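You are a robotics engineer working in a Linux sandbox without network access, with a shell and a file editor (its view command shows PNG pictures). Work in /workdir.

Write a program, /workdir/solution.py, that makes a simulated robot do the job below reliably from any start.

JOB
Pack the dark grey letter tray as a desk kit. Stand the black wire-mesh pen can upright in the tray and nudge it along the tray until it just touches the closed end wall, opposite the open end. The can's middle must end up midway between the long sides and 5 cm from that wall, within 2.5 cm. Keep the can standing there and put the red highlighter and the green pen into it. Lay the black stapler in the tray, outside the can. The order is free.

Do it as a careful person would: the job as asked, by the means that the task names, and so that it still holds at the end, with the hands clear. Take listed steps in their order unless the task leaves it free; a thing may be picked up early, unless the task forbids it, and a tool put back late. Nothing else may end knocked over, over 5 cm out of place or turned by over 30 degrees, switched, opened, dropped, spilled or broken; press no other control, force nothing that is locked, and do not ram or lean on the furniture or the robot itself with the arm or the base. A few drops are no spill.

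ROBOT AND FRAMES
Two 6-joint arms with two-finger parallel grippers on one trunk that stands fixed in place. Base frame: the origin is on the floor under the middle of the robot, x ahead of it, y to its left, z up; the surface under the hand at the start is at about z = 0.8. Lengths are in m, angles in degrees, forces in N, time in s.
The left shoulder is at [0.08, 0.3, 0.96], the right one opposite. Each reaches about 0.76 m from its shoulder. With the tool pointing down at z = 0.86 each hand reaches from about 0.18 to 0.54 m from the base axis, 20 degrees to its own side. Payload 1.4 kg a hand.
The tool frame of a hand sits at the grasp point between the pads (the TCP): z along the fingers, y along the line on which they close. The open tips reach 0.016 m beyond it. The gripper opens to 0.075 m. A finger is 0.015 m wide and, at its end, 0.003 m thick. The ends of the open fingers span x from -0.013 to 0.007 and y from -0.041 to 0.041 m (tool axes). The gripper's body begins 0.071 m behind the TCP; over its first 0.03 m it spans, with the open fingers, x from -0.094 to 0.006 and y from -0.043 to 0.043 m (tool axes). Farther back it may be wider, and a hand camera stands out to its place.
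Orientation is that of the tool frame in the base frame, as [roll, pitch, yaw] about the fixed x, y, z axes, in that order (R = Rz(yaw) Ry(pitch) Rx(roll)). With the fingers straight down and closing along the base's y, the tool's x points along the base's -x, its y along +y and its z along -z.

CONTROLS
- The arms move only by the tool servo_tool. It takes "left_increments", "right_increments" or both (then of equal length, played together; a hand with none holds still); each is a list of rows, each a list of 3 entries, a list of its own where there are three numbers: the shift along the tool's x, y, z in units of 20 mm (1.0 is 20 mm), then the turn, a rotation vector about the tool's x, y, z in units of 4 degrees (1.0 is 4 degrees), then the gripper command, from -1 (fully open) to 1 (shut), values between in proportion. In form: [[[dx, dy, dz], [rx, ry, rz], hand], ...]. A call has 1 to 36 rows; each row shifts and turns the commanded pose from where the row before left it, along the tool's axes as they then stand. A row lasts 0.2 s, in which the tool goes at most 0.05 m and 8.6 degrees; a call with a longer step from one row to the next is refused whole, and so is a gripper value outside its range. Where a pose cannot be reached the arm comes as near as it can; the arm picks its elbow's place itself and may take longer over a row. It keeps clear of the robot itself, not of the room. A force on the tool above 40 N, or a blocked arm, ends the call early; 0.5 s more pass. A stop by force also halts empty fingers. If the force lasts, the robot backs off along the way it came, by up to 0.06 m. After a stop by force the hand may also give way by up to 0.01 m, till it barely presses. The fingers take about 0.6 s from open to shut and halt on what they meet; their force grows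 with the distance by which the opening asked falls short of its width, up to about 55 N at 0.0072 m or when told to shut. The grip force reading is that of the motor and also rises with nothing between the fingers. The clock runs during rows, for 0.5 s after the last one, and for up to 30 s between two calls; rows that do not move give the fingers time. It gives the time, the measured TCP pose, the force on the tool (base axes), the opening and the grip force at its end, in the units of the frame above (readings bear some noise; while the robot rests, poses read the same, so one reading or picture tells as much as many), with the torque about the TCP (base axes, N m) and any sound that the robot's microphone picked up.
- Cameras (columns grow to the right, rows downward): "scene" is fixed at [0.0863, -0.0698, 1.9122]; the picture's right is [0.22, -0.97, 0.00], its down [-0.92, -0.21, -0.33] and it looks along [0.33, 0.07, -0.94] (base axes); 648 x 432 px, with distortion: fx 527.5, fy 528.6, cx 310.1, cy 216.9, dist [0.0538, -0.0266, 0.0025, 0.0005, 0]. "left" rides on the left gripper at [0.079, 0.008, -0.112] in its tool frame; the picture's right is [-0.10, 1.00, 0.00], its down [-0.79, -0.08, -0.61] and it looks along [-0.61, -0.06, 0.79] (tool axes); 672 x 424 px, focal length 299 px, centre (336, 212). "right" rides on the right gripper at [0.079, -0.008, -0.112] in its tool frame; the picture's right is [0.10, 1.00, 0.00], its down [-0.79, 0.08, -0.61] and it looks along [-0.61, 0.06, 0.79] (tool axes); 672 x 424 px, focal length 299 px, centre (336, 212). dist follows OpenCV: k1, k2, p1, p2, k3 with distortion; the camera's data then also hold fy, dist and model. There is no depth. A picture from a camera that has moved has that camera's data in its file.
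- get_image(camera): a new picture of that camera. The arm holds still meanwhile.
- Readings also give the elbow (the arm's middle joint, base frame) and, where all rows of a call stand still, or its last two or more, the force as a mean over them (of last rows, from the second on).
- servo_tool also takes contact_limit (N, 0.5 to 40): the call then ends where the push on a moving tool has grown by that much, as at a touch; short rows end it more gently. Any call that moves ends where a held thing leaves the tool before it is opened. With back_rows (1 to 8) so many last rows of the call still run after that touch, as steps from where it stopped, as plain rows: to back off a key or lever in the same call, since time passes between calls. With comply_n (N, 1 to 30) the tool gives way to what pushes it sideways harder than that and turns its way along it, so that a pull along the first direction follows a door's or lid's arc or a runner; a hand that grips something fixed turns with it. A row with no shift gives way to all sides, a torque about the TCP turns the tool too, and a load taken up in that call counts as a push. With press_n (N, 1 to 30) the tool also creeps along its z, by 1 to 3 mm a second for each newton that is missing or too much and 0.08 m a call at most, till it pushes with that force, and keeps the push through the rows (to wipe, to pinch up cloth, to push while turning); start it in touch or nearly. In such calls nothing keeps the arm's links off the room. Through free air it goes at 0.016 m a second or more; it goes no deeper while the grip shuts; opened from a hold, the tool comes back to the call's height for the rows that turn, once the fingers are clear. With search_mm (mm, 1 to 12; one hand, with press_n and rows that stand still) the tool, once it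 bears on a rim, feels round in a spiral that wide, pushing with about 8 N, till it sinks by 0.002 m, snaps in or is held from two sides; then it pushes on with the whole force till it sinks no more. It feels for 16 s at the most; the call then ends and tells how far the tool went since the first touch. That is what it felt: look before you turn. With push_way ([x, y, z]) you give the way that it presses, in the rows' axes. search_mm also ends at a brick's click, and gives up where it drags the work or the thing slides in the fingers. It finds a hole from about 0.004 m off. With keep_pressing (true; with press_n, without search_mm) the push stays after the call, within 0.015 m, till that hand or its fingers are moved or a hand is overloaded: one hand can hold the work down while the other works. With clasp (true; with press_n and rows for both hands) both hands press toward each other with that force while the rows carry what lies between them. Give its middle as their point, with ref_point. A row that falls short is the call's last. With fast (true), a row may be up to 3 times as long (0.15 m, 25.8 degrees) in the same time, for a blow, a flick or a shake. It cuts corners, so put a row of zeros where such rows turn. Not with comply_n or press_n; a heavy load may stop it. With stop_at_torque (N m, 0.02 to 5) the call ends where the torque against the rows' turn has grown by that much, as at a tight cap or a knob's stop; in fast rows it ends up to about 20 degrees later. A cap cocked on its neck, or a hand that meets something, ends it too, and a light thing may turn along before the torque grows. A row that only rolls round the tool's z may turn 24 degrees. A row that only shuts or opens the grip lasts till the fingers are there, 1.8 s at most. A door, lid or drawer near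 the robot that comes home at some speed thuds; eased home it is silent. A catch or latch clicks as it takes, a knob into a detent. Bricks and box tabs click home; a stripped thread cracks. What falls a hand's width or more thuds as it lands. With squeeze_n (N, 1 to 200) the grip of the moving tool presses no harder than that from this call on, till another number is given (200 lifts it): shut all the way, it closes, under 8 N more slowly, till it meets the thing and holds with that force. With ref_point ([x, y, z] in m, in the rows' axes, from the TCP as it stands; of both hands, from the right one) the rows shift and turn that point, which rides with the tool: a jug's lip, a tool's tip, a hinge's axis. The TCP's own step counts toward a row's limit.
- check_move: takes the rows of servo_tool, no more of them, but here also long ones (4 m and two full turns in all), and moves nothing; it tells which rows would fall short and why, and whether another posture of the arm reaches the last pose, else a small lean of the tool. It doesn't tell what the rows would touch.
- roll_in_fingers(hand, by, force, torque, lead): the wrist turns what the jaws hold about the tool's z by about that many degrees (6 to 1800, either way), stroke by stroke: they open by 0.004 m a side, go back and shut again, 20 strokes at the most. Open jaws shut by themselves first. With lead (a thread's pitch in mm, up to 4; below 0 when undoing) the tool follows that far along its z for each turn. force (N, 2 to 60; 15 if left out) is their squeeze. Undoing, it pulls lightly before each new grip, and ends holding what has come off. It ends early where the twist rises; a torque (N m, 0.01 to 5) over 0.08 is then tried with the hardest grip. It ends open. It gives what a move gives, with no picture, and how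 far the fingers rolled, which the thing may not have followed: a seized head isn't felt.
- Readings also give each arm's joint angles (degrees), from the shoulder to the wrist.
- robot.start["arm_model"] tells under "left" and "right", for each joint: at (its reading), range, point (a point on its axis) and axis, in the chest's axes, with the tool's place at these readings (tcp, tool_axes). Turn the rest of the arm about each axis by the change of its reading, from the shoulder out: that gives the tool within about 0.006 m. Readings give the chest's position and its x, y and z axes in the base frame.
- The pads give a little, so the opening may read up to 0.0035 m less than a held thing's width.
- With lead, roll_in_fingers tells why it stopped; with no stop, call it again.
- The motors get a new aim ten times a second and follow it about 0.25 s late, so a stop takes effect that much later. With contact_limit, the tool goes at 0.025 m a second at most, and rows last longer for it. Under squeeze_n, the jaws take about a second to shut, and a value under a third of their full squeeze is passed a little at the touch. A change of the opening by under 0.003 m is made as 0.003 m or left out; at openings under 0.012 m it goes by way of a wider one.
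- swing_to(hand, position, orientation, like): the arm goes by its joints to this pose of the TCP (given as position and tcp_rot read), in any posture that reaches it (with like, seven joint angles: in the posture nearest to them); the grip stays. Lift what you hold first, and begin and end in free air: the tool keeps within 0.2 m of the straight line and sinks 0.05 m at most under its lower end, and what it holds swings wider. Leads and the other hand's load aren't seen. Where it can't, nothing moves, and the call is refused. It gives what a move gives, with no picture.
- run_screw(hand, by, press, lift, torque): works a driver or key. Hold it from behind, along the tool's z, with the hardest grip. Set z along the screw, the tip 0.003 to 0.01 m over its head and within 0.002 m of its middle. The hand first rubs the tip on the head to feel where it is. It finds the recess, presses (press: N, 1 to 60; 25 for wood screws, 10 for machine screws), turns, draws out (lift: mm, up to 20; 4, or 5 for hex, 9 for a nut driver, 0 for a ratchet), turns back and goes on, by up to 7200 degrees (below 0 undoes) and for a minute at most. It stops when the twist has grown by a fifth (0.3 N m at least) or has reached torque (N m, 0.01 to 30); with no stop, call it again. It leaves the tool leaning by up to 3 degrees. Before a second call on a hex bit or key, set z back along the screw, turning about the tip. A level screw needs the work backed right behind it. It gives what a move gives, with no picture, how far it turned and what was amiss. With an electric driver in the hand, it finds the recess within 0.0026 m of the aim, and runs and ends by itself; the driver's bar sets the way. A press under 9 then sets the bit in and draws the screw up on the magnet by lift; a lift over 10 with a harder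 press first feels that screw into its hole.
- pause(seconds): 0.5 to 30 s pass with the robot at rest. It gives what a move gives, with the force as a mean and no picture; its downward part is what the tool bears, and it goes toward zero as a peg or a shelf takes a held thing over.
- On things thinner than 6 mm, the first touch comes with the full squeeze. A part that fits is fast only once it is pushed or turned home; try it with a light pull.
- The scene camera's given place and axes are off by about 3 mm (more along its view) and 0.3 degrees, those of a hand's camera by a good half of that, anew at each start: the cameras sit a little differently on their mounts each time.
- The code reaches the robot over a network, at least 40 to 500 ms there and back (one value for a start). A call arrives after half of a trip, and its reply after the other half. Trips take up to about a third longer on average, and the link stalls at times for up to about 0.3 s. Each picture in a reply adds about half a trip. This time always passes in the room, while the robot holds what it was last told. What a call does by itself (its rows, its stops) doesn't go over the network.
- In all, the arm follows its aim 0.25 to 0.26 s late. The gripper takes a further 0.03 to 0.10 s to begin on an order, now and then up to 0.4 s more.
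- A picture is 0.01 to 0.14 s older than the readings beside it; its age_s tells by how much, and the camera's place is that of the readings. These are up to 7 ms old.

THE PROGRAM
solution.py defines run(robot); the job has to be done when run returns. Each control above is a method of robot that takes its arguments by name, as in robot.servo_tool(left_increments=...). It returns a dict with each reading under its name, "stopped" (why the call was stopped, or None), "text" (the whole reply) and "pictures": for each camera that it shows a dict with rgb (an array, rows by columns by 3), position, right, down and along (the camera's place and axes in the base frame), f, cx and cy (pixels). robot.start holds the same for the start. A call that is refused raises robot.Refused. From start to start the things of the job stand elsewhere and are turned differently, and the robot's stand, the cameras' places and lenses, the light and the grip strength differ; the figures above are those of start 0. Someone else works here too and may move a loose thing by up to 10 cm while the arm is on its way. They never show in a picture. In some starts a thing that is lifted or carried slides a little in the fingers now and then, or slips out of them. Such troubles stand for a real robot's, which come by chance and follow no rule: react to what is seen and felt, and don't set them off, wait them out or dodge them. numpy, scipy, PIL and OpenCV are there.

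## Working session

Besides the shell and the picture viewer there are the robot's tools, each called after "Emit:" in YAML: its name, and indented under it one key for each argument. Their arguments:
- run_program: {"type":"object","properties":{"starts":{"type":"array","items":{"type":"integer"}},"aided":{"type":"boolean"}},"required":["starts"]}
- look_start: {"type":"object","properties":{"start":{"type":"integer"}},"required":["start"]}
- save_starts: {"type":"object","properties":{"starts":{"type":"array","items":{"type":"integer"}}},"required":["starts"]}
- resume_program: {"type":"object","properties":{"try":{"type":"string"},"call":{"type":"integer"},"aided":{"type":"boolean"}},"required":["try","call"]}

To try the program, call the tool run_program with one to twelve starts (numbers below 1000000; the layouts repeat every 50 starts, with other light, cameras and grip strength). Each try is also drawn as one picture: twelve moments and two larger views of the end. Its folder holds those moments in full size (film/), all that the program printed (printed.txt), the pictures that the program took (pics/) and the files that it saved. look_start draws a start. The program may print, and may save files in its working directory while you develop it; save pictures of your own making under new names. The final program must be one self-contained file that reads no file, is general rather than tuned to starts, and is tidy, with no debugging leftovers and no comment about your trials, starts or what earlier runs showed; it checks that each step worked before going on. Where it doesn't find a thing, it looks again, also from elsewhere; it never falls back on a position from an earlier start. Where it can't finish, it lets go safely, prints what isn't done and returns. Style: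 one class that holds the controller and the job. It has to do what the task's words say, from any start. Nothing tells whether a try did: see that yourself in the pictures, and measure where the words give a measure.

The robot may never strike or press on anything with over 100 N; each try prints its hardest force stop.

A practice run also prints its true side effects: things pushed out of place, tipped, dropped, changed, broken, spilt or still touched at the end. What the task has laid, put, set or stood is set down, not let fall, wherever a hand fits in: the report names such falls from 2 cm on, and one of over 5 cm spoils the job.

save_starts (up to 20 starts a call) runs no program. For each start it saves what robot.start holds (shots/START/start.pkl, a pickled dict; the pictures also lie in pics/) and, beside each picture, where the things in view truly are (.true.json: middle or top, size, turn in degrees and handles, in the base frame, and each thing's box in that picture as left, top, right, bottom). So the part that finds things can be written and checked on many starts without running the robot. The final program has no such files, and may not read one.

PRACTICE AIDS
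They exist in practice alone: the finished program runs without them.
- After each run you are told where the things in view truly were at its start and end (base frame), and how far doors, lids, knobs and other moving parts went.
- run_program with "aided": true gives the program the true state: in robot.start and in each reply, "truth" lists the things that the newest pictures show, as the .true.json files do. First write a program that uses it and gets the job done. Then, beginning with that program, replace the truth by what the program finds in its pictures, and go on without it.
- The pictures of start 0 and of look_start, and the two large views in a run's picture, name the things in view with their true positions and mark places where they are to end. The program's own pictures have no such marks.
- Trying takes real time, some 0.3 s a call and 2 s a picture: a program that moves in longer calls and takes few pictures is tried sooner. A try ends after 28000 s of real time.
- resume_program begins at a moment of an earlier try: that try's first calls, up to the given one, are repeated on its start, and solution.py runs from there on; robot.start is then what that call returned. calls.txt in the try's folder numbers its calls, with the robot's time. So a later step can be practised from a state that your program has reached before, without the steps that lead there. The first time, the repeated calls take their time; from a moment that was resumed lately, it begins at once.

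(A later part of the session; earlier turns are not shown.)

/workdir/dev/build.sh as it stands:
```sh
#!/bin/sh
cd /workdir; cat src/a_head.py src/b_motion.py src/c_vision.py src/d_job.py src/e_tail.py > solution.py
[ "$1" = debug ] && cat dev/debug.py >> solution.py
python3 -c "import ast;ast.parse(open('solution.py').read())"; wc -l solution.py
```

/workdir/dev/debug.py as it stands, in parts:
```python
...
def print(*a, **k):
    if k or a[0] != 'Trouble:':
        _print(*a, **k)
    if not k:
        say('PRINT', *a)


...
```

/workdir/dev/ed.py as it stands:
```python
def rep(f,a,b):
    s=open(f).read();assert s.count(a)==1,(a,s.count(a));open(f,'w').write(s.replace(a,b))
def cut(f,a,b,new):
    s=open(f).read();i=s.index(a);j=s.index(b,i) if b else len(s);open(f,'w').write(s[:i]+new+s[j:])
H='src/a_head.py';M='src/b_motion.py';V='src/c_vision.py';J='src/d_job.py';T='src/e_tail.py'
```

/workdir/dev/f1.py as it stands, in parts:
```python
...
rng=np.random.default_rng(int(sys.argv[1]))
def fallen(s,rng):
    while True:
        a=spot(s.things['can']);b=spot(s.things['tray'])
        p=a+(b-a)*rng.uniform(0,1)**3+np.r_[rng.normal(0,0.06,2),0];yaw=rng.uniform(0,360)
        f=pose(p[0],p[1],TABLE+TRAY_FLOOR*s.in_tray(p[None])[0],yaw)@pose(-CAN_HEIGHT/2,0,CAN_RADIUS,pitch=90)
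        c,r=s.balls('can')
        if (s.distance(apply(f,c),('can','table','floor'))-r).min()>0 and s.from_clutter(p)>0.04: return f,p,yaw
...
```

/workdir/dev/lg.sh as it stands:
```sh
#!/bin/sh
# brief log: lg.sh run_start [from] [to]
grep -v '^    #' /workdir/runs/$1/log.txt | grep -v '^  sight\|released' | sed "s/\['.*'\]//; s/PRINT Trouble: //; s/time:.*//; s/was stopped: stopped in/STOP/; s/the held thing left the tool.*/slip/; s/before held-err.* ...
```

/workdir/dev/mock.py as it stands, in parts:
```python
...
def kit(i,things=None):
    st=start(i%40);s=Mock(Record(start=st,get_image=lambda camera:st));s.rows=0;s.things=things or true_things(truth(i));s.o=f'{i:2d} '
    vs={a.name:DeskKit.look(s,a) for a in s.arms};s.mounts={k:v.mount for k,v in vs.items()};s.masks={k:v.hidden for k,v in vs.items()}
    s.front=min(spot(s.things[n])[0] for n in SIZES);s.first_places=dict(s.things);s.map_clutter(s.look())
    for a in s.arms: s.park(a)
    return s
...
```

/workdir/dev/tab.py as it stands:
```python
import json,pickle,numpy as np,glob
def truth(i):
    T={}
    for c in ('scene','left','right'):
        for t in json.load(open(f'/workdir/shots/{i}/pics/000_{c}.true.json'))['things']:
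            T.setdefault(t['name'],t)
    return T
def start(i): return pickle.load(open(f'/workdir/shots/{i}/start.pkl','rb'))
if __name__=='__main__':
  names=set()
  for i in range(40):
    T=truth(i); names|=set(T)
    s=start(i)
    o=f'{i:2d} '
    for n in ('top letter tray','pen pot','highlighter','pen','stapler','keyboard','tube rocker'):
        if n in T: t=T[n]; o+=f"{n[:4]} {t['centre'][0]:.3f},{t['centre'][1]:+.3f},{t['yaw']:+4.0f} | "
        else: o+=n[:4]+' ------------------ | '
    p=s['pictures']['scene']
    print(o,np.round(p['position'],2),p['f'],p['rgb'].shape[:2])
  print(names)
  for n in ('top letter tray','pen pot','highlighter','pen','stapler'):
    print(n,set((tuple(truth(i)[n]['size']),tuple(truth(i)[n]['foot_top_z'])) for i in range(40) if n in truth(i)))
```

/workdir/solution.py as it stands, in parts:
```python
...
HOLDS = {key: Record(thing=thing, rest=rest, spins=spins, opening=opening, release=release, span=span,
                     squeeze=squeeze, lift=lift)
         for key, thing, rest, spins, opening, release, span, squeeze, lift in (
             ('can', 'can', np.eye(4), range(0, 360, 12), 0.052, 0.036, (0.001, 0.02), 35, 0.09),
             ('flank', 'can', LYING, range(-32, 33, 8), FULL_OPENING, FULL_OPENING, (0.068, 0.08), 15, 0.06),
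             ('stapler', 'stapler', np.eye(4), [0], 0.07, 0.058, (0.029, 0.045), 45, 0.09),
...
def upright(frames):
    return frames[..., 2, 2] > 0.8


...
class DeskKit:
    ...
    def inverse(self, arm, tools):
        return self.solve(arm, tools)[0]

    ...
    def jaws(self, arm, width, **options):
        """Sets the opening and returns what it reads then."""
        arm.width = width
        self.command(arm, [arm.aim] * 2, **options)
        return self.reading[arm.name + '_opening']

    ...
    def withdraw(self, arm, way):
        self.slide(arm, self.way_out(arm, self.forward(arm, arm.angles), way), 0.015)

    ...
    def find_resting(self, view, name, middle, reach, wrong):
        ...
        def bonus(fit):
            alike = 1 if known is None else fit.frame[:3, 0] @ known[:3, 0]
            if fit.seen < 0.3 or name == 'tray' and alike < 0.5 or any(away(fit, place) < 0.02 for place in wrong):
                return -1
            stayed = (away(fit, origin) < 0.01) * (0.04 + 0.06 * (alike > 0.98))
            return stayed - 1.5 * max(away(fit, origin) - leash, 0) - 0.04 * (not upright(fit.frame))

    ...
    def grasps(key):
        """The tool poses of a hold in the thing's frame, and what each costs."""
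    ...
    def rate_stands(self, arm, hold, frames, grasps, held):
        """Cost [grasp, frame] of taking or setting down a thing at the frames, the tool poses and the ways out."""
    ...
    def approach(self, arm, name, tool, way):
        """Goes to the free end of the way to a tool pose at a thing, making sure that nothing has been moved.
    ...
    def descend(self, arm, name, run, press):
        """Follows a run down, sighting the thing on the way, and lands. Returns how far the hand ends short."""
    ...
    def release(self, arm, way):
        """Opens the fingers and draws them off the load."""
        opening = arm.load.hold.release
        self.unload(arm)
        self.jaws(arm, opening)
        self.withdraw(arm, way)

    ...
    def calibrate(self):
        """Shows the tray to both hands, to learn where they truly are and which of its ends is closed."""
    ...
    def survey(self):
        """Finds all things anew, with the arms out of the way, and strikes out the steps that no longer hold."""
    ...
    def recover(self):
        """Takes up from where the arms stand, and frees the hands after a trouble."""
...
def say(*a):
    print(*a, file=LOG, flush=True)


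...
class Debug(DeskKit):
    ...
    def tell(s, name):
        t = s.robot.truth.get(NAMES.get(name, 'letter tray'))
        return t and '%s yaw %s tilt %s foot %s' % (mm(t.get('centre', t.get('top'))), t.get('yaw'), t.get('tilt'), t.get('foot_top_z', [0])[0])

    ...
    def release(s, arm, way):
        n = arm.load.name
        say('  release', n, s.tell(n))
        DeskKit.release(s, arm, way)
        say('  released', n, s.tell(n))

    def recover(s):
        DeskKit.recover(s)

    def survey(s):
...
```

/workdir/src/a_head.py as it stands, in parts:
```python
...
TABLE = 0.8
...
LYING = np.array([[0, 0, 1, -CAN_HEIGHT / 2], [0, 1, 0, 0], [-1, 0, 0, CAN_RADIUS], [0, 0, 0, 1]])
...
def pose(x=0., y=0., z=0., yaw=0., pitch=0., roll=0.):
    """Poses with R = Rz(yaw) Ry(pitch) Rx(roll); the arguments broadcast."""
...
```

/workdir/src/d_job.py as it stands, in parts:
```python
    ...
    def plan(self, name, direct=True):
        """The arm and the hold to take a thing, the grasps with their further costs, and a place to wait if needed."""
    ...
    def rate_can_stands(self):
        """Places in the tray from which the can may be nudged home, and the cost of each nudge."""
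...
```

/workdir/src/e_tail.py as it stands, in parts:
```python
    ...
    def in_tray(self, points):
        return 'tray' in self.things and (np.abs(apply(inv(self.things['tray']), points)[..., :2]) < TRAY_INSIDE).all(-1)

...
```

```bash
cd /workdir && dev/lg.sh 023_start36 1 50; echo ======; dev/lg.sh 023_start38 1 50; ls runs/023_start36 runs/023_start38
```

```text
SURVEY #5 tra 0.78/1.0[-0 -0]-0 | can 0.49/1.0[-1 -0] | sta 0.84/1.0[2 2]+0 | hig 0.64/1.0[1 1]-0 | pen 0.67/1.0[-0 3]-0 [] can in tray [-82 -409 0] true [-82 -409 0]
SURVEY #21 tra 0.78/1.0[-0 -0]+0 | can 0.49/1.0[-1 -0] | sta 0.85/1.0[2 2]+0 | hig 0.64/1.0[1 1]-0 | pen 0.67/1.0[-0 4]-0 [] can in tray [-83 -409 0] true [-82 -409 0]
PLAN can right 2.4 stand [375 55 800]
  landed 5
  load #36 can 0.16/0.5 change [1 -2 4] [ 0. -0.  1.]   [7 3 -6] tilt 8/9
  load #42 can 0.65/0.6 change [1 0 0] [-1. -1. -2.]   [4 -1 0] tilt 1/2
  landed 0
  release can [378 59 850] yaw 127.0 tilt 1 foot 0.8
SURVEY #52 tra 0.78/1.0[-0 -0]+0 | can 0.38/1.0[0 2] | sta 0.84/1.0[2 2]+0 | hig 0.64/1.0[1 1]-0 | pen 0.68/1.0[-0 4]-0 [] can in tray [-329 -135 0] true [-330 -138 0]
PLAN can left 0.5 stand None
  landed 0
  MOVED #65 pen pot [378 58 849] by [-2 0 1] yaw 127.0 135.0 tilt 2
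  load #67 can -0.03/0.5 change [-2 -1 3] [-5. -6.  1.]   [1 -1 1] tilt 6/5
  SABOTAGE can 0.50 [549 104 965] yaw 142.0 tilt 12 foot 0.907
  MOVED #70 pen pot [549 104 965] by [104 -234 -124] yaw 142.0 14.0 tilt 89
  MOVED #71 pen pot [653 -130 841] by [62 10 -1] yaw 14.0 10.0 tilt 90
  SABOTAGED can [715 -120 840] yaw 10.0 tilt 90 foot 0.794
sabotage
  MOVED #72 pen pot [715 -120 840] by [7 1 0] yaw 10.0 10.0 tilt 90
SURVEY #77 tra 0.78/0.9[-1 0]-0 | can 0.48/1.0[-265 371] FALLEN 15 | can^ 0.35/0.3[-345 437] FALLEN -146 | sta 0.85/1.0[2 2]+0 | hig 0.64/1.0[1 1]-1 | pen 0.67/1.0[-0 3]-0 [] can in tray [-2
PLAN can left 2.4 stand None
the left hand does not see the can where it was
SURVEY #101 tra 0.78/1.0[-1 0]-0 | can^ - | can^ - | can 0.50/1.0[-268 384] FALLEN 14 | can^ - | can^ - | can^ - | can^ - | can - | can^ - | can^ - | can^ - | can^ 0.32/0.4[-353 430] FALLEN 
PLAN can flankleft 4.5 stand [517 -56 840]
the left hand does not see the can where it was
SURVEY #111 tra 0.78/1.0[-1 0]-0 | can^ 0.36/0.3[-367 533] FALLEN 175 | sta 0.85/1.0[2 2]+0 | hig 0.64/1.0[1 1]-0 | pen 0.68/1.0[-0 3]-0 [] can in tray [-219 197 40] true [-39 -393 -11]
PLAN can flankleft 4.6 stand [454 -42 840]
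the left hand does not see the can where it was
SURVEY #132 tra 0.78/1.0[-1 0]+0 | can^ - | can^ - | can 0.48/1.0[-269 385] FALLEN 15 | can^ - | can^ - | can^ 0.39/0.3[-351 455] FALLEN 172 | sta 0.85/1.0[2 2]+0 | hig 0.64/1.0[1 1]-1 | pen
PLAN can flankleft 4.6 stand [441 -26 840]
======
SURVEY #5 tra 0.76/1.0[0 3]+0 | can 0.49/1.0[1 4] | sta 0.86/1.0[3 1]+0 | hig 0.64/1.0[3 2]-1 | pen 0.76/1.0[1 2]+0 [] can in tray [310 -190 0] true [311 -190 0]
SURVEY #21 tra 0.76/1.0[0 3]+0 | can 0.49/1.0[1 4] | sta 0.86/1.0[3 1]+0 | hig 0.64/1.0[3 2]-1 | pen 0.76/1.0[1 2]-0 [] can in tray [310 -191 0] true [311 -190 0]
PLAN can left 0.7 stand None
  landed 0
  MOVED #34 pen pot [516 -185 849] by [3 6 2] yaw -93.0 -100.0 tilt 2
  load #36 can 0.26/0.5 change [-7 1 1] [ 1. -6.  1.]   [2 -5 1] tilt 10/10
  SABOTAGE can 0.14 [532 -138 970] yaw -93.0 tilt 11 foot 0.912
  MOVED #39 pen pot [532 -138 970] by [96 -99 -130] yaw -93.0 -136.0 tilt 90
  SABOTAGED can [628 -237 840] yaw -136.0 tilt 90 foot 0.784
sabotage
SURVEY #46 tra 0.76/1.0[0 3]+0 | can 0.66/1.0[-0 5] FALLEN -46 | can^ 0.62/1.0[3 1] FALLEN -45 | sta 0.85/1.0[3 1]+0 | hig 0.64/1.0[3 2]-1 | pen 0.76/1.0[1 2]+0 [] can in tray [349 -119 40] 
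PLAN can flankright 6.2 stand [425 -49 840]
  MOVED #58 pen pot [628 -237 840] by [11 2 0] yaw -136.0 -136.0 tilt 90
  landed -5
  MOVED #59 pen pot [639 -235 840] by [2 0 0] yaw -136.0 -136.0 tilt 90
  STOP #60 withdraw<pick 
the right arm STOP row 5 (right hand): slip
  MOVED #61 pen pot [561 -308 840] by [22 22 0] yaw 45.0 45.0 tilt 90
SURVEY #68 tra 0.76/1.0[0 3]+0 | can^ 0.43/1.0[-2 7] FALLEN -45 | sta 0.86/1.0[3 1]+0 | hig 0.64/1.0[3 2]-1 | pen 0.76/1.0[1 2]-0 [] can in tray [378 -177 40] true [425 -149 -14]
PLAN can flankright 6.4 stand [429 -74 840]
  MOVED #80 pen pot [583 -285 840] by [5 0 0] yaw 45.0 45.0 tilt 90
  landed -7
  load #82 can 0.44/0.9 change [-0 0 0] [0. 0. 0.]   [-1 4 -5] tilt 91/92
  landed -4
  release can [439 -28 840] yaw 178.0 tilt 90 foot 0.784
  MOVED #89 pen pot [439 -28 840] by [-5 -4 49] yaw 178.0 178.0 tilt 91
  MOVED #90 pen pot [434 -32 889] by [-5 -3 35] yaw 178.0 179.0 tilt 92
  MOVED #91 pen pot [429 -35 924] by [-215 -483 86] yaw 179.0 37.0 tilt 99
  MOVED #92 pen pot [214 -518 1010] by [-4 -1 1] yaw 37.0 36.0 tilt 100
  MOVED #95 pen pot [210 -519 1011] by [279 405 -18] yaw 36.0 150.0 tilt 102
  MOVED #97 pen pot [489 -114 993] by [-280 -403 16] yaw 150.0 37.0 tilt 100
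  MOVED #103 pen pot [208 -517 1008] by [301 394 15] yaw 36.0 156.0 tilt 106
  MOVED #105 pen pot [509 -123 1023] by [-298 -397 -14] yaw 156.0 37.0 tilt 100
SURVEY #117 tra 0.76/1.0[0 3]+0 | can^ - | can^ - | can - | can^ - | can^ - | can^ - | can^ - | can^ - | can^ - | can^ - | can^ - | can^ - | can^ - | can^ - | can^ - | can^ - | can^ - | can^
PLAN can flankright 4.5 stand [493 -118 840]
  MOVED #120 pen pot [209 -520 1008] by [456 323 -84] yaw 37.0 153.0 tilt 105
the right hand does not see the can where it was
  MOVED #122 pen pot [665 -197 924] by [-453 -319 82] yaw 153.0 36.0 tilt 101
  MOVED #125 pen pot [211 -515 1006] by [285 220 -18] yaw 36.0 90.0 tilt 105
  MOVED #127 pen pot [496 -295 988] by [-283 -221 19] yaw 90.0 36.0 tilt 100
SURVEY #127 tra 0.76/1.0[0 3]+0 | can^ 0.43/0.3[304 448] FALLEN 155 | sta 0.86/1.0[3 1]+0 | hig 0.63/1.0[3 2]-1 | pen 0.76/1.0[1 2]-0 [] can in tray [231 -125 40] true [559 -564 158]
PLAN can left 1.1 stand None
the left hand does not see the can where it was
runs/023_start36:
log.txt
pics
printed.txt
solution.py

runs/023_start38:
log.txt
pics
printed.txt
solution.py
```

```bash
cd /workdir && grep -n "PLAN\|SABOT" runs/023_start39/log.txt | head -12; sed -n '/PLAN can flank/,/STOP/p' runs/023_start39/log.txt | head -24 | cut -c1-200; echo; sed -n '/PLAN can flank/,/released/p' runs/023_start34/log.txt | head -40 | cut -c1-200
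```

```text
17:PLAN can left 0.1 stand None
28:PLAN can left 0.1 stand None
45:  SABOTAGE can 0.40 [562 141 967] yaw -151.0 tilt 5 foot 0.913
51:  SABOTAGED can [619 45 840] yaw -161.0 tilt 90 foot 0.79
58:PLAN can flankright 4.3 stand [481 -143 840]
82:PLAN can flankright 5.0 stand [538 -9 840]
105:PLAN can flankright 4.5 stand [481 -136 840]
130:PLAN can flankright 4.4 stand [489 -89 840]
155:PLAN can flankright 4.3 stand [460 -80 840]
179:PLAN can flankright 4.7 stand [464 4 840]
203:PLAN stapler left 0.4 stand None
219:  SABOTAGE stapler 0.25 [455 402 921] yaw 11.0 tilt 2 foot 0.902
PLAN can flankright 4.3 stand [481 -143 840]
    #57 t166 r jaws<pick n2 at [206 -509 1037] e[-0 0 -0] a0.1 F[-0 -0 1] w0.0751  
    #59 t175 r travel<travel<show<approach<pick n34 at [525 89 968] e[-2 -1 -1] a0.3 F[-4 -2 -2] w0.0751  
  sight #60 r show<approach<pick [ 36  56  33  61   1 105] off [-0.2  0.4  0.2  0.9 -0.6 -0.4] jump [2 2 -5] tra 0.64/0.3[-0 -1]-0 *can 0.67/1.0[-16 44] hig 0.52/0.2[1 2]-1
    #61 t178 r travel<travel<approach<pick n7 at [600 41 922] e[2 0 -3] a0.3 F[-4 -2 1] w0.0751  
    #63 t179 r descend<pick n4 at [601 43 903] e[-0 1 2] a0.0 F[-2 -1 -0] w0.0751  
  sight #64 r descend<pick [30 61 38 47 -5 99] off [-0.2  0.5  0.   0.9 -1.  -0.4] jump [1 0 1] *can 0.63/0.8[-16 44]
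    #65 t182 r descend<pick n4 at [601 42 880] e[-1 -1 -5] a0.5 F[5 3 1] w0.0751  
  sight #66 r descend<pick [30 62 40 45 -5 99] off [-0.   0.6 -0.   0.8 -1.3 -0.5] jump [-0 1 -1] *can 0.54/0.9[-16 43]
    #67 t183 r land<land<descend<pick n2 at [603 42 877] e[1 -0 3] a0.2 F[2 2 1] w0.0751  
  MOVED #68 pen pot [619 45 840] by [9 7 -1] yaw -161.0 -162.0 tilt 90
    #68 t185 r land<land<descend<pick n7 at [611 49 860] e[9 6 13] a3.6 F[7 4 3] w0.0751  
  landed -5
  MOVED #69 pen pot [628 52 839] by [3 1 0] yaw -162.0 -162.0 tilt 90
    #69 t186 r jaws<pick n2 at [612 49 863] e[10 7 16] a3.9 F[5 2 2] w0.0699  
  STOP #70 withdraw<pick time: 187.5 | left_position: [0.2066, 0.5088, 1.0376] | left_tcp_rot: [-177.7, 30.1, -124.3] | left_contact_force: [0.4, -0.7, 0.4] | left_torque: [-0.03, 0.0, 0.01] | left_op
PLAN can flankright 5.0 stand [538 -9 840]
    #79 t225 r jaws<pick n2 at [205 -508 1040] e[-2 0 -1] a0.1 F[2 -2 2] w0.0751  
    #82 t235 r travel<travel<show<approach<pick n37 at [665 -14 1010] e[2 0 4] a0.7 F[1 0 2] w0.0751  
  sight #83 r show<approach<pick [ 26  56  32  38  13 -65] off [-0.7  0.6  0.3  0.8  0.9  0.1] jump [-0 -1 -3] tra 0.52/0.6[-0 -2]-0 *can 0.55/1.0[-15 45] sta 0.65/0.6[2 0]+179 pen 0.58/1.0[0 -0]-1
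    #84 t238 r travel<travel<approach<pick n8 at [603 38 920] e[-2 -3 -6] a0.8 F[-6 -4 -1] w0.0751  
    #86 t239 r descend<pick n3 at [608 43 906] e[1 1 3] a0.3 F[-6 -4 -1] w0.0751  
  sight #87 r descend<pick [ 34  63  33  45  10 -76] off [-0.8  0.6  0.2  0.9  1.   0.1] jump [1 -1 2] tra 0.41/0.4[0 -2]-0 *can 0.48/0.8[-15 46] hig 0.62/0.2[0 2]-1
    #88 t242 r descend<pick n5 at [605 42 878] e[-2 -1 -9] a0.8 F[5 4 1] w0.0751  

PLAN can flankright 9.3 stand [449 -190 840]
    #73 t249 r jaws<pick n2 at [205 -509 1037] e[-1 -0 -1] a0.1 F[2 0 1] w0.0750  
    #76 t260 r travel<travel<show<approach<pick n38 at [671 -242 995] e[1 -2 -2] a0.1 F[-7 -4 -0] w0.0750  
  sight #77 r show<approach<pick [ 18  40  77   3 -31 -96] off [-1.4  1.9 -0.9  1.8  0.5 -3.9] jump [8 2 5] *can 0.52/1.0[-51 -5]
    #78 t266 r travel<travel<approach<pick n23 at [678 -314 926] e[1 1 1] a0.4 F[-3 0 -1] w0.0750  
    #80 t268 r descend<pick n4 at [682 -316 900] e[-0 -1 -2] a0.0 F[-14 -4 -1] w0.0750  
  sight #81 r descend<pick [  9  62  39  35 -34  -7] off [-1.2  2.2 -0.4  3.4  0.3 -3.9] jump [-7 0 -8] *can 0.49/0.9[-50 -5]
    #82 t270 r descend<pick n3 at [686 -316 887] e[0 -1 1] a0.4 F[-11 -2 -2] w0.0750  
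  sight #83 r descend<pick [  9  68  29  39 -33  -7] off [-1.3  2.2 -0.3  4.   0.1 -3.8] jump [-2 -1 -1] *can 0.48/0.9[-48 -4]
    #84 t272 r land<land<descend<pick n3 at [687 -314 872] e[-0 1 -1] a0.4 F[12 2 -0] w0.0750  
  MOVED #85 pen pot [702 -324 840] by [2 1 0] yaw 86.0 87.0 tilt 90
    #85 t274 r land<land<descend<pick n6 at [690 -316 857] e[2 -2 10] a1.7 F[2 1 2] w0.0750  
  landed -8
    #86 t276 r jaws<pick n2 at [691 -316 857] e[3 -2 10] a1.6 F[-6 -0 2] w0.0743  
    #87 t278 r withdraw<pick n6 at [679 -316 898] e[-4 -1 -10] a1.4 F[8 1 -1] w0.0743 held-err [0 -11 -6] tilt 88/89 
  load #87 can 0.48/0.9 change [-0 0 0] [0. 0. 0.] before held-err [0 -11 -6] tilt 88/89 after held-err [0 -11 -6] tilt 88/89
    #88 t284 r travel<travel<set_down n26 at [456 -221 927] e[-0 0 -3] a0.4 F[-0 -0 1] w0.0743 held-err [-14 -11 -14] tilt 90/88 
    #89 t285 r descend<set_down n4 at [459 -220 907] e[2 2 1] a0.5 F[-4 -1 0] w0.0743 held-err [-14 -10 -14] tilt 90/88 
    #90 t287 r descend<set_down n4 at [458 -222 888] e[2 -1 -3] a0.1 F[4 2 1] w0.0743 held-err [-15 -13 -14] tilt 90/88 
    #91 t288 r land<land<descend<set_down n3 at [453 -222 877] e[-3 -0 -1] a0.5 F[1 1 -0] w0.0743 held-err [-16 -11 -14] tilt 90/88 
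    #92 t290 r land<land<descend<set_down n5 at [456 -222 863] e[-0 -1 3] a0.3 F[-1 -1 1] w0.0743 held-err [-16 -13 -13] tilt 90/88 
  landed -7
  release can [476 -225 846] yaw 150.0 tilt 88 foot 0.804
    #93 t291 r jaws<release<release<set_down n2 at [456 -222 863] e[-0 -1 3] a0.3 F[-2 -0 -0] w0.0743  
  MOVED #94 pen pot [476 -225 846] by [-1 -1 59] yaw 150.0 148.0 tilt 88
    #94 t293 r withdraw<release<release<set_dow n6 at [456 -223 923] e[0 -1 3] a0.2 F[1 0 -3] w0.0743  
  released can [475 -226 905] yaw 148.0 tilt 88 foot 0.862
```

```bash
cd /workdir && ls runs/ | tr '\n' ' ' | fold -w 200 | tail -8; grep -l "flank" runs/*/log.txt; cat dev/preset.sh; ls runs/023_start39 runs/023_start34
```

```text
003_start0 004_start11 005_start0 006_start1 006_start17 006_start21 007_start0 007_start1 007_start17 007_start3 008_start17 008_start21 008_start28 008_start8 009_start1 009_start21 009_start3 009_s
tart8 010_start0 010_start17 010_start2 010_start20 010_start21 010_start4 010_start6 010_start9 011_start18 011_start2 011_start25 011_start32 011_start4 011_start6 011_start9 012_start13 012_start2 
012_start25 012_start28 012_start32 012_start37 012_start4 012_start59 012_start6 012_start68 013_start10 013_start11 013_start12 013_start14 013_start15 013_start16 013_start19 013_start22 013_start2
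3 013_start5 013_start59 013_start7 014_start0 014_start1 014_start11 014_start12 014_start15 014_start16 014_start17 014_start20 014_start23 014_start3 014_start59 014_start8 015_start8 016_start8 01
7_start8 018_start14 018_start18 018_start19 018_start21 018_start22 018_start5 018_start52 018_start54 018_start56 018_start57 018_start60 018_start63 019_start19 020_start19 021_start14 022_start24 
022_start26 022_start27 022_start28 022_start29 022_start30 022_start31 022_start33 023_start32 023_start34 023_start35 023_start36 023_start37 023_start38 023_start39 023_start51 runs/023_start34/log.txt
runs/023_start35/log.txt
runs/023_start36/log.txt
runs/023_start38/log.txt
runs/023_start39/log.txt
#!/bin/sh
# preset.sh layout done... : debug build that resumes with these steps done
cd /workdir; dev/build.sh debug; L=$1; shift
python3 - "$L" "$@" <<'P'
import sys;sys.path.insert(0,'dev')
from load import *
from tab import truth
T=true_things(truth(int(sys.argv[1])))
s=open('solution.py').read()
s=s.replace("PRESET = {}","PRESET = dict(done=set(%r), front=%r, first_places={k: np.array(v) for k, v in %r.items()})"%(sys.argv[2:],float(min(spot(f)[0] for f in T.values())),{k:v.round(4).tolist() for k,v in T.items()}))
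s=s.replace("        vars(s).update(PRESET)\n","        vars(s).update(PRESET)\n        s.things = s.true()\n")
open('solution.py','w').write(s)
P
runs/023_start34:
log.txt
pics
printed.txt
solution.py

runs/023_start39:
calls.txt
data.pkl
film
film.png
log.txt
pics
printed.txt
solution.py
```

```bash
cd /workdir && sed -n 40,58p runs/023_start39/log.txt | cut -c1-170; sed -n 1,3p runs/023_start39/calls.txt; sed -n 44,56p runs/023_start39/calls.txt | cut -c1-120; grep -h "jaws<pick n2" runs/018_start*/log.txt | grep -v w0.0[3-7] | awk '{print $NF}' | sort | uniq -c | sort -k2 | head -30 | tr '\n' ' '
```

```text
  MOVED #44 pen pot [477 20 849] by [-2 2 1] yaw -163.0 -159.0 tilt 2
    #44 t124 l jaws<pick n2 at [451 -5 882] e[-0 -0 -0] a0.0 F[-3 2 1] w0.0058  
    #45 t126 l withdraw<pick n9 at [447 -4 967] e[-4 1 -5] a1.1 F[-1 2 -4] w0.0058 held-err [1 1 -5] tilt 1/1 
  load #46 can 0.12/0.6 change [-2 0 -2] [-2. -1.  0.] before held-err [1 1 -5] tilt 1/1 after held-err [2 2 -1] tilt 2/1
    #48 t130 l <lambda><travel<travel<show<appr n11 at [541 115 998] e[1 2 3] a0.3 F[2 -2 -0] w0.0058 held-err [3 4 -2] tilt 5/5 
  SABOTAGE can 0.40 [562 141 967] yaw -151.0 tilt 5 foot 0.913
  MOVED #49 pen pot [562 141 967] by [52 -97 -127] yaw -151.0 -161.0 tilt 90
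  MOVED #49 letter tray [644 326 804] by [0 2 0] yaw -6.0 -6.0 tilt None
    #49 t131 l jaws<travel<show<approach<put<pu n2 at [544 114 999] e[3 -1 2] a0.9 F[0 -1 1] w0.0348  
  MOVED #50 pen pot [614 44 840] by [5 1 0] yaw -161.0 -161.0 tilt 90
    #50 t132 l jaws<travel<show<approach<put<pu n2 at [544 114 999] e[3 -1 2] a0.9 F[1 -0 1] w0.0348  
  SABOTAGED can [619 45 840] yaw -161.0 tilt 90 foot 0.79
PRINT Trouble: sabotage
    #51 t138 l travel<travel<park<survey<survey n25 at [205 509 1037] e[-2 -1 -1] a0.1 F[3 2 3] w0.0348  
    #54 t149 l travel<travel<check<find<survey n24 at [554 173 980] e[-1 -2 -1] a0.4 F[-8 4 -3] w0.0348  
  sight #55 l check<find<survey<survey [-20  33  67  46  14   6] off [-1.   0.1 -0.3  0.4  2.6 -0.3] jump [0 -4 1] *tra 0.67/0.5[-0 -2]-0
    #56 t156 l travel<travel<park<check<find n24 at [204 511 1039] e[-2 1 1] a0.2 F[2 3 3] w0.0348  
SURVEY #56 tra 0.55/0.9[-0 -3]-0 | can 0.53/1.0[-1 2] FALLEN -71 | can^ 0.68/1.0[2 -1] FALLEN -70 | sta 0.74/1.0[2 0]+179 | hig 0.63/1.0[0 2]-1 | pen 0.70/1.0[1 -1]-1 [] 
PLAN can flankright 4.3 stand [481 -143 840]
1 2.0 s servo_tool
2 6.2 s servo_tool
3 8.2 s servo_tool
44 123.8 s servo_tool
45 126.2 s servo_tool
46 126.3 s get_image
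47 126.7 s get_image
48 129.7 s servo_tool
49 130.9 s servo_tool
50 131.9 s servo_tool
51 138.2 s servo_tool
52 138.3 s get_image
53 142.6 s get_image
54 148.9 s servo_tool
55 149.0 s get_image
56 155.6 s servo_tool
      1 w0.0048       1 w0.0055       1 w0.0060       1 w0.0066       1 w0.0077       2 w0.0078       1 w0.0080       1 w0.0087       1 w0.0088       2 w0.0095       1 w0.0102       1 w0.0104       1 w0.0113       1 w0.0135 
```

View /workdir/runs/023_start39/film.png

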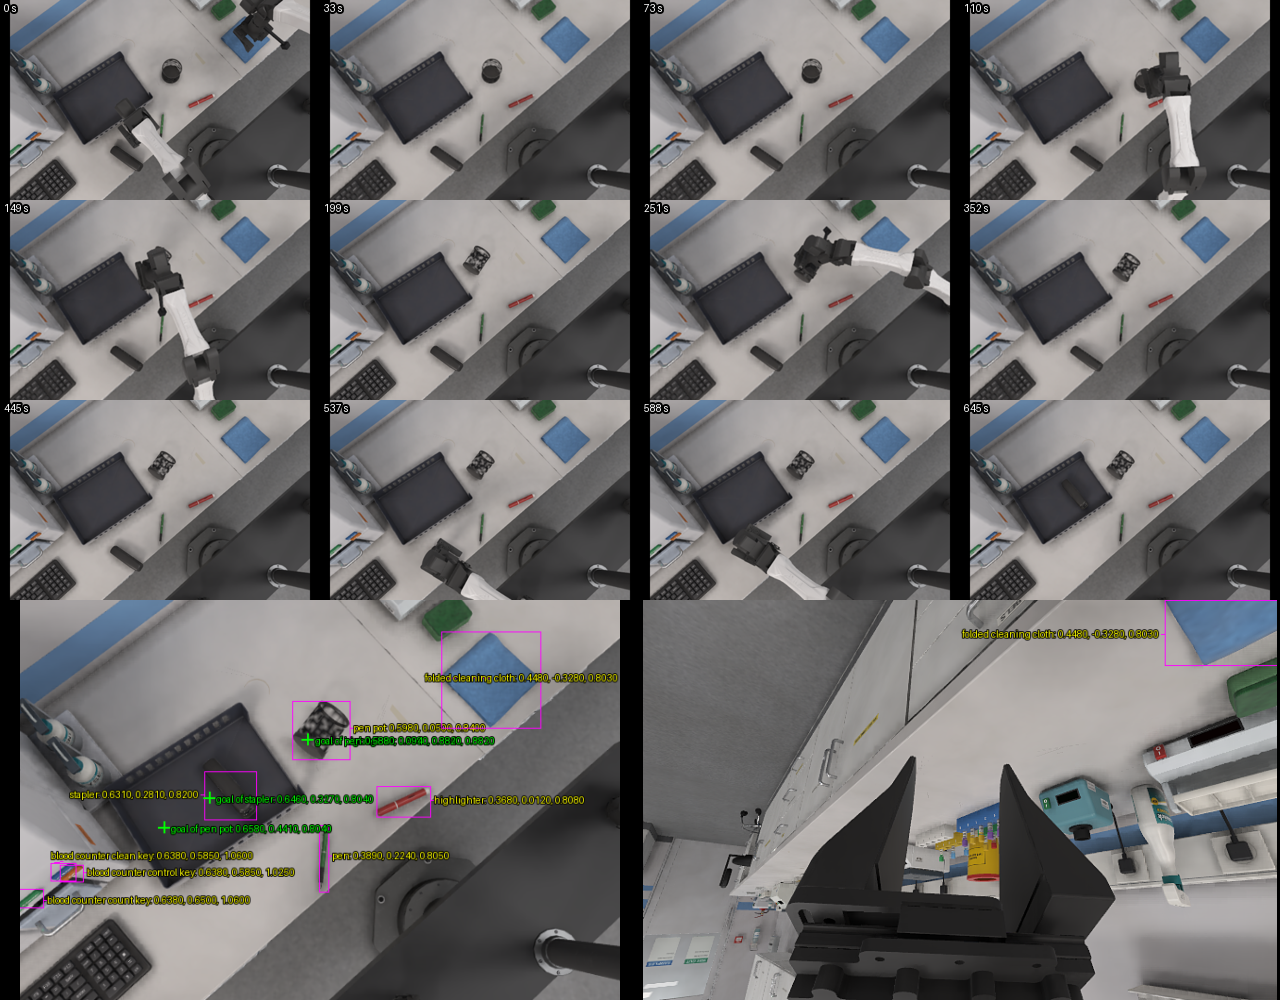

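```bash
cd /workdir && cp -r src src_v7 && python3 - <<'P'
import sys; sys.path.insert(0,'dev')
from ed import *
rep(V,"if fit.seen < 0.3 or name == 'tray'","if fit.seen < (0.3 if upright(fit.frame) else 0.6) or name == 'tray'")
P
dev/preset.sh 39
cat >> solution.py <<'P'


def run(robot):
    s = Debug(robot)
    try:
        s.recover(); s.survey(); s.calibrate()
        for press, squeeze, opening, maxlean in ((0.035, 35, 0.075, 90), (0.018, 35, 0.075, 15), (0.03, 35, 0.072, 15), (0.02, 8, 0.072, 15)):
            try:
                s.recover(); s.survey()
                hold = HOLDS['flank']
                hold.squeeze, hold.opening, hold.span = squeeze, opening, (0.06, 0.08)
                firsts, costs = s.grasps('flank')
                costs = costs + 10 * (np.abs(np.tile(np.arange(-20, 51, 10.), 2)) > maxlean)
                opts = []
                for arm in s.arms:
                    c, tools, ways = s.rate_stands(arm, hold, s.things['can'][None], firsts, False)
                    k = np.argmin(c[:, 0] + costs)
                    opts.append((c[k, 0] + costs[k], arm.side, arm, tools[k, 0], ways[k, 0], k))
                c, _, arm, tool, way, k = min(opts, key=lambda o: o[:2])
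                say('PLAN test', press, squeeze, opening, maxlean, arm.name, round(c, 1), k, s.inverse(arm, tool).round())
                s.jaws(arm, opening)
                r = s.approach(arm, 'can', tool, way)
                s.descend(arm, 'can', r, press)
                s.jaws(arm, 0, squeeze_n=squeeze)
                arm.load = Record(name='can', hold=hold, grasp=firsts[k], planned=firsts[k], origin=s.things['can'])
                s.withdraw(arm, [0, 0, 0.03])
                s.jaws(arm, 0)
                say('  up', s.tell('can'))
                s.withdraw(arm, [0, 0, -0.028])
                s.release(arm, [0, 0, 0.04])
                s.jaws(arm, 0.075)
                say('  after', s.tell('can'))
            except RuntimeError as e:
                say('PRINT', str(e)[:100])
    except Exception:
        say(traceback.format_exc())
P
```

```text
1704 solution.py
```

Emit:
resume_program:
  try: "023_start39"
  call: 51
  aided: true

```text
start 39: the program ran to its end; ended at 403 s after 98 calls; force stops 0; side effects: pen pot in tipped; picture: runs/024_start39/film.png
truly, at the start (base frame, m): pen pot middle [0.544, 0.035, 0.849], turned -162.0 degrees; letter tray top [0.644, 0.326, 0.804], turned -6.0 degrees; highlighter middle [0.368, 0.012, 0.808], turned 75.0 degrees; pen middle [0.389, 0.224, 0.805], turned 134.0 degrees; stapler middle [0.389, 0.414, 0.816], turned 16.0 degrees; folded cleaning cloth middle [0.448, -0.328, 0.803], its own corners [[0.366, -0.251, 0.801], [0.366, -0.258, 0.803], [0.37, -0.258, 0.804], [0.377, -0.254, 0.805]], 27% lying open; stapler arm middle [0.39, 0.414, 0.841], turned to -0.0 degrees (shut 0.0, open 9.0); sponge middle [0.62, -0.35, 0.816]; top letter tray middle [0.644, 0.326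, 0.835], turned -6.0 degrees; tube rocker power switch middle [0.681, -0.505, 0.821], turned to -12.0 degrees (shut -12.0, open 12.0); tip cabinet top drawer middle [0.553, -0.528, 0.613], slid to 0.0 (shut 0.0, open 0.4); tube rocker middle [0.77, -0.4, 0.852], turned -90.0 degrees; blood counter control key middle [0.638, 0.585, 1.025], slid to -0.0 (shut 0.0, open 0.002); blood counter clean key middle [0.638, 0.585, 1.06], slid to -0.0 (shut 0.0, open 0.002); blood counter tube drawer middle [0.658, 0.66, 0.902], slid to 0.0 (shut 0.0, open 0.11)
truly, at the end (base frame, m): pen pot middle [0.834, 0.095, 0.84], turned -166.0 degrees; letter tray top [0.644, 0.328, 0.804], turned -6.0 degrees; highlighter middle [0.368, 0.012, 0.808], turned 75.0 degrees; pen middle [0.389, 0.224, 0.805], turned 134.0 degrees; stapler middle [0.389, 0.414, 0.816], turned 16.0 degrees; stapler arm middle [0.39, 0.414, 0.841], turned to -0.0 degrees (shut 0.0, open 9.0); folded cleaning cloth middle [0.448, -0.328, 0.803], its own corners [[0.366, -0.251, 0.801], [0.366, -0.258, 0.803], [0.37, -0.258, 0.804], [0.377, -0.254, 0.805]], 27% lying open; sponge middle [0.62, -0.35, 0.816]; top letter tray middle [0.644, 0.328, 0.835], turned -6.0 degrees; blood counter control key middle [0.638, 0.585, 1.025], slid to -0.0 (shut 0.0, open 0.002); blood counter clean key middle [0.638, 0.585, 1.06], slid to -0.0 (shut 0.0, open 0.002)
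truly, parts that move: stapler arm turns from 0 (shut) to 9 (open) degrees: -0 at the start, -0 to -0 on the way, -0 at the end; tube rocker power switch turns from -12 (shut) to 12 (open) degrees: -12 at the start, -12 to -12 on the way, -12 at the end; tip cabinet top drawer slides from 0 (shut) to 400 (open) mm: 0 at the start, 0 to 0 on the way, 0 at the end; blood counter control key slides from 0 (shut) to 2 (open) mm: -0 at the start, -0 to -0 on the way, -0 at the end; blood counter clean key slides from 0 (shut) to 2 (open) mm: -0 at the start, -0 to -0 on the way, -0 at the end; blood counter tube drawer slides from 0 (shut) to 110 (open) mm: 0 at the start, 0 to 0 on the way, 0 at the end; blood counter count key slides from 0 (shut) to 2 (open) mm: -0 at the start, -0 to -0 on the way, -0 at the end; blood counter lyse feed arm turns from 0 (shut) to 90 (open) degrees: -0 at the start, -0 to -0 on the way, -0 at the end
```

```bash
cd /workdir && sed -n '/PLAN test/,$p' runs/024_start39/log.txt | grep -v "travel<\|^  sight\|descend<run n\|descend n" | cut -c1-170 | head -70
```

```text
PLAN test 0.035 35 0.075 90 right 2.2 2 [30. 63. 44. 42. -5. 99.]
    #29 t215 r jaws<_run_code<_run_module_as_ma n2 at [205 -510 1037] e[-0 0 -1] a0.2 F[2 -1 0] w0.0751  
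    #35 t227 r descend<_run_code n4 at [598 39 900] e[-2 -2 -1] a0.4 F[-10 -5 -1] w0.0751  
  MOVED #37 pen pot [619 45 840] by [-2 0 -1] yaw -161.0 -161.0 tilt 90
    #37 t229 r descend<_run_code n4 at [605 44 891] e[4 3 5] a1.0 F[-0 -0 1] w0.0751  
  MOVED #39 pen pot [618 45 839] by [-4 0 1] yaw -161.0 -159.0 tilt 90
  MOVED #40 pen pot [614 45 840] by [19 13 -1] yaw -159.0 -162.0 tilt 90
  landed -7
    #41 t234 r jaws<_run_code<_run_module_as_ma n2 at [617 51 858] e[16 11 28] a6.2 F[0 1 4] w0.0742  
    #42 t236 r withdraw<_run_code n4 at [598 40 863] e[-3 -1 3] a1.1 F[-6 -4 -3] w0.0742 held-err [4 -5 -4] tilt 91/89 
    #43 t237 r jaws<_run_code<_run_module_as_ma n2 at [598 40 863] e[0 0 0] a0.0 F[-5 -4 -2] w0.0742 held-err [4 -5 -3] tilt 91/89 
  up [610 45 841] yaw -162.0 tilt 89 foot 0.798
    #44 t238 r withdraw<_run_code n4 at [613 49 858] e[15 8 23] a4.6 F[-3 -2 5] w0.0742 held-err [3 -5 -6] tilt 91/90 
  release can [628 54 840] yaw -161.0 tilt 90 foot 0.794
  MOVED #45 pen pot [628 54 840] by [2 1 0] yaw -161.0 -161.0 tilt 90
    #45 t239 r jaws<release<release<_run_code n2 at [615 49 859] e[2 0 0] a0.6 F[1 0 5] w0.0751  
  MOVED #46 pen pot [630 55 840] by [-21 -11 5] yaw -161.0 -161.0 tilt 89
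    #46 t241 r withdraw<release<release n5 at [597 40 868] e[-16 -9 -31] a5.4 F[-4 -2 -2] w0.0751  
  released can [609 44 845] yaw -161.0 tilt 89 foot 0.803
    #47 t242 r jaws<_run_code<_run_module_as_ma n2 at [597 40 868] e[-0 -0 0] a0.1 F[-4 -2 -3] w0.0751  
  after [610 44 845] yaw -161.0 tilt 89 foot 0.802
  MOVED #48 pen pot [610 44 845] by [129 27 -5] yaw -161.0 14.0 tilt 90
    #48 t244 r withdraw<rise<park<survey n9 at [590 38 959] e[-3 0 3] a0.3 F[-2 -1 -2] w0.0751  
  MOVED #49 pen pot [739 71 840] by [95 24 0] yaw 14.0 -166.0 tilt 90
SURVEY #59 tra 0.56/1.0[-1 -3]-0 | can^ - | can^ - | can 0.51/1.0[-3 1] FALLEN -75 | can^ - | can^ 0.57/0.8[0 1] FALLEN -76 | sta 0.74/1.0[1 0]-1 | hig 0.63/1.0[0 2]-1 | 
PLAN test 0.018 35 0.075 15 right inf 0 [ 20.  81.  21. 108.  23.  95.]
    #60 t290 r jaws<_run_code<_run_module_as_ma n2 at [205 -512 1041] e[-0 0 -0] a0.0 F[2 -2 2] w0.0751  
    #67 t308 r descend<_run_code n5 at [503 -25 819] e[-5 -0 -12] a1.5 F[-11 -5 3] w0.0748  
PRINT the right hand met something on its way down
    #68 t311 r withdraw<rise<park<survey n13 at [462 -47 954] e[-3 2 -2] a0.3 F[4 2 0] w0.0751  
SURVEY #74 tra 0.56/1.0[-1 -3]-0 | can^ 0.62/0.9[-0 -7] FALLEN -75 | sta 0.74/1.0[1 0]-1 | hig 0.63/1.0[0 2]-1 | pen 0.69/1.0[1 -1]-1 [] can in tray [-169 -198 40] true [
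PLAN test 0.03 35 0.072 15 right inf 0 [ 20.  81.  21. 108.  23.  95.]
    #75 t337 r jaws<_run_code<_run_module_as_ma n2 at [204 -508 1038] e[-1 0 -0] a0.1 F[2 -1 0] w0.0719  
    #81 t351 r descend<_run_code n5 at [508 -29 828] e[2 1 -3] a0.9 F[3 0 -1] w0.0719  
PRINT the right hand met something on its way down
    #82 t355 r withdraw<rise<park<survey n13 at [467 -51 955] e[-2 1 -1] a0.4 F[9 2 0] w0.0719  
SURVEY #90 tra 0.56/1.0[-1 -3]-0 | can^ 0.71/1.0[-1 -6] FALLEN -75 | sta 0.74/1.0[1 0]-1 | hig 0.63/1.0[0 2]-1 | pen 0.69/1.0[1 -1]-1 [] can in tray [-168 -197 40] true [
PLAN test 0.02 8 0.072 15 right inf 0 [ 20.  81.  21. 108.  22.  94.]
    #91 t385 r jaws<_run_code<_run_module_as_ma n2 at [204 -507 1037] e[-0 0 -1] a0.1 F[0 -0 0] w0.0719  
    #98 t403 r descend<_run_code n5 at [503 -28 820] e[-5 -1 -10] a0.7 F[3 0 2] w0.0719  
PRINT the right hand met something on its way down
```

```bash
cd /workdir && cat dev/f1.py; sed -n 1,60p dev/mock.py
```

```text
from mock import *
rng=np.random.default_rng(int(sys.argv[1]))
def fallen(s,rng):
    while True:
        a=spot(s.things['can']);b=spot(s.things['tray'])
        p=a+(b-a)*rng.uniform(0,1)**3+np.r_[rng.normal(0,0.06,2),0];yaw=rng.uniform(0,360)
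        f=pose(p[0],p[1],TABLE+TRAY_FLOOR*s.in_tray(p[None])[0],yaw)@pose(-CAN_HEIGHT/2,0,CAN_RADIUS,pitch=90)
        c,r=s.balls('can')
        if (s.distance(apply(f,c),('can','table','floor'))-r).min()>0 and s.from_clutter(p)>0.04: return f,p,yaw
if __name__=='__main__':
  for i in rng.permutation(40)[:int(sys.argv[2])]:
    s=kit(i);s.can_stands=s.rate_can_stands();cs=s.can_stands;s.rate_can_stands=lambda:cs;c0=s.things['can']
    o=''
    for k in range(4):
        s.things['can']=c0;f,p,yaw=fallen(s,rng);s.things['can']=f
        try:
            pl=s.plan('can')
            if pl.cost>16.5: raise RuntimeError
            r='%s%.1f%s'%(pl.arm.name[0],pl.cost,'' if pl.stands is None else 'F' if pl.hold is HOLDS['flank'] else 's')
        except RuntimeError: r='FAIL'
        o+=' | %s %4.0f %s %s'%((p[:2]*1e3).round(),(yaw+180)%360-180,'T' if s.in_tray(p[None])[0] else ' ',r)
    print(i,o,flush=True)
import sys,time,pickle;sys.path.insert(0,'/workdir/dev')
from load import *
from tab import truth,start
class Mock(DeskKit):
    pivot=0;flank=False
    def command(s,arm,rows,**k): s.rows+=len(rows);arm.aim=rows[-1]
    def measure(s,arm): return arm.angles.copy() if hasattr(arm,'angles') else DeskKit.measure(s,arm)
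    def jaws(s,arm,w,**k): arm.width=w;return (0.07 if s.flank else 0.006) if s.cur=='can' else SIZES[s.cur][1]
    def sight(s,arm,target,**k): return Record(fits={})
    def refine(s,*a): return Record(seen=0,score=0)
    def look(s,arm=None):
        v=DeskKit.look(s,arm)
        if arm: v.mount=s.mounts[arm.name];v.hidden=s.masks[arm.name].copy()
        return v
    def sight_load(s,arm):
        if s.fresh and s.pivot and arm.load.name!='stapler': arm.load.grasp=arm.load.grasp@pose(pitch=s.pivot)
        s.fresh=False;return 0
    def choose_place(s,arm,stands,*a):
        t,w=DeskKit.choose_place(s,arm,stands,*a);f=t@inv(arm.load.grasp)
        s.o+=f' L{np.degrees(np.arccos(min(f[2,2],1))):.0f}' if arm.load.name not in PENS else ''
        s.o+=f' g{s.clearance(arm,s.inverse(arm,t)[None],arm.load.hold.release,touch=("table","floor","pens"))[0]*1e3:.0f} r{s.leeway(arm,t):.0f}' if stands is None else ''
        return t,w
    def push_can(s,p,start): s.push=p;DeskKit.push_can(s,p,start)
def kit(i,things=None):
    st=start(i%40);s=Mock(Record(start=st,get_image=lambda camera:st));s.rows=0;s.things=things or true_things(truth(i));s.o=f'{i:2d} '
    vs={a.name:DeskKit.look(s,a) for a in s.arms};s.mounts={k:v.mount for k,v in vs.items()};s.masks={k:v.hidden for k,v in vs.items()}
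    s.front=min(spot(s.things[n])[0] for n in SIZES);s.first_places=dict(s.things);s.map_clutter(s.look())
    for a in s.arms: s.park(a)
    return s
def move(s,n):
    s.cur=n;s.o+='|'+n[:3]
    for k in range(4):
        p=s.plan(n)
        if p.cost>1.5*UNFIT: raise RuntimeError('no way')
        s.o+=f' {p.arm.name[0]}{p.cost:.1f}';s.fresh=True;s.flank=p.hold is HOLDS['flank'];s.o+='F'*s.flank;s.pick(n,p);g=p.arm.load.grasp
        s.o+=f'({np.degrees(np.arccos(-g[2,2])):.0f}'+(f',{(g@[0,0,FINGERTIP,1])[0]*g[1,1]*1e3:.0f})' if n=='stapler' else ')');(s.set_down if s.flank else s.put)(p.arm,p.stands)
        s.park(p.arm)
        if p.stands is None: s.done.add(n);break
    else: s.o+=' LOOP'
def job(i,things=None,steps=STEPS):
    s=kit(i,things);t0=time.time()
    for n in steps:
        try:
            if n=='nudge':
                s.cur='can';s.nudge();p=s.push;s.o+=f'|nudge {p.arm.name[0]}{p.cost:.1f}'
                for a in s.arms: s.park(a)
            else: move(s,n)
        except RuntimeError as e:
            s.o+=' FAIL '+str(e)
            for a in s.arms: a.load=None;a.angles=a.rest.copy()
    print(s.o,f't{time.time()-t0:.0f}',flush=True)
    return s
if __name__=='__main__':
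    import os;Mock.pivot=float(os.environ.get('PIVOT',0))
    for i in map(int,sys.argv[1:]): job(i)
```

```bash
cd /workdir && dev/build.sh && cat > dev/f5.py <<'P'
from f1 import *
import load
def both(s):
    full=s.plan('can')
    h=HOLDS.pop('flank')
    try: rim=s.plan('can')
    finally: HOLDS['flank']=h
    return '%s%.1f rim %.1f%s'%('F' if getattr(full,'hold',None) is h else '',full.cost,rim.cost,'' if getattr(rim,'stands',None) is None else 's')
for i,(x,y,b) in ((39,(619,45,-71)),(34,(702,-324,176)),(34,(702,-324,-4)),(38,(628,-237,-46)),(36,(722,-119,100)),(36,(722,-119,-80))):
    s=kit(i);s.things['can']=pose(x/1e3,y/1e3,TABLE,b)@LYING
    print(i,x,y,b,both(s),flush=True)
for i in rng.permutation(40)[:10]:
    s=kit(i);s.can_stands=s.rate_can_stands();cs=s.can_stands;s.rate_can_stands=lambda:cs;c0=s.things['can']
    o=''
    for k in range(4):
        s.things['can']=c0;f,p,yaw=fallen(s,rng);s.things['can']=f
        o+=' | %s %4.0f %s %s'%((p[:2]*1e3).round(),(yaw+180)%360-180,'T' if s.in_tray(p[None])[0] else ' ',both(s))
    print(i,o,flush=True)
P
cd dev; export OMP_NUM_THREADS=1 OPENBLAS_NUM_THREADS=1; time timeout 560 python3 f5.py 1
```

```text
1470 solution.py
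39 619 45 -71 F4.5 rim 6.4s
34 702 -324 176 F7.0 rim 26.6
34 702 -324 -4 F61.9 rim inf
38 628 -237 -46 F6.0 rim inf
36 722 -119 100 4.3 rim 4.3
36 722 -119 -80 296.3 rim 296.3s
9  | [ 655. -125.]  -11   F6.4 rim inf | [ 804. -211.]  -80   inf rim inf | [ 681. -150.]  -53   F5.8 rim inf | [ 684. -179.] -177   2.7 rim 2.7
23  | [ 508. -186.]  -65   F4.1 rim 44.5 | [ 544. -141.]  -71   F4.7 rim 42.0 | [ 461. -175.]  101   0.4 rim 0.4 | [ 507. -152.]  -13   F5.1 rim inf
17  | [ 752. -145.]  152   5.8 rim 5.8 | [560. -99.]   23   F6.3 rim inf | [591. -96.]  155   3.6 rim 3.6 | [641.  57.]  123 T F5.5 rim 10.9
28  | [571. -78.]  -55 T F7.5 rim 21.3 | [ 581. -226.]  109   F17.2 rim 24.5 | [521.  32.] -142 T 4.3 rim 4.3 | [471. -20.]  -96 T F6.6 rim 35.6
0  | [ 606. -159.]   90   2.8 rim 2.8 | [ 544. -159.]   67   1.9 rim 1.9 | [ 515. -111.]  -17   F6.9 rim inf | [614. 102.]  -56 T F6.7 rim 60.7s
7  | [ 516. -150.]   95   0.6 rim 0.6 | [490. -39.] -126   1.2 rim 1.2 | [ 640. -101.] -113   F4.6 rim 8.3 | [ 581. -140.]   29   F4.7 rim inf
6  | [ 774. -300.]   22   F56.9 rim inf | [ 727. -255.]  122   2.0 rim 2.0 | [ 786. -203.]  -45   inf rim inf | [ 749. -215.] -136   5.4 rim 5.4
22  | [ 663. -113.]   33   F6.2 rim inf | [679.  80.] -111 T F6.1 rim 27.5s | [ 717. -109.]  -13   F8.1 rim inf | [713. -54.] -162   0.9 rim 0.9
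15  | [ 856. -195.] -153   2.7 rim 2.7s | [756.   6.]   20 T inf rim inf | [ 738. -123.]   90   inf rim inf | [ 812. -226.] -149   4.2 rim 4.2
16  | [463. -44.] -134   1.1 rim 1.1 | [ 557. -220.]  109   F4.7 rim 9.0 | [ 572. -230.] -136   F4.3 rim 5.0 | [ 614. -219.]  -20   F5.8 rim inf
real	5m5.490s
user	5m4.220s
sys	0m1.095s
```

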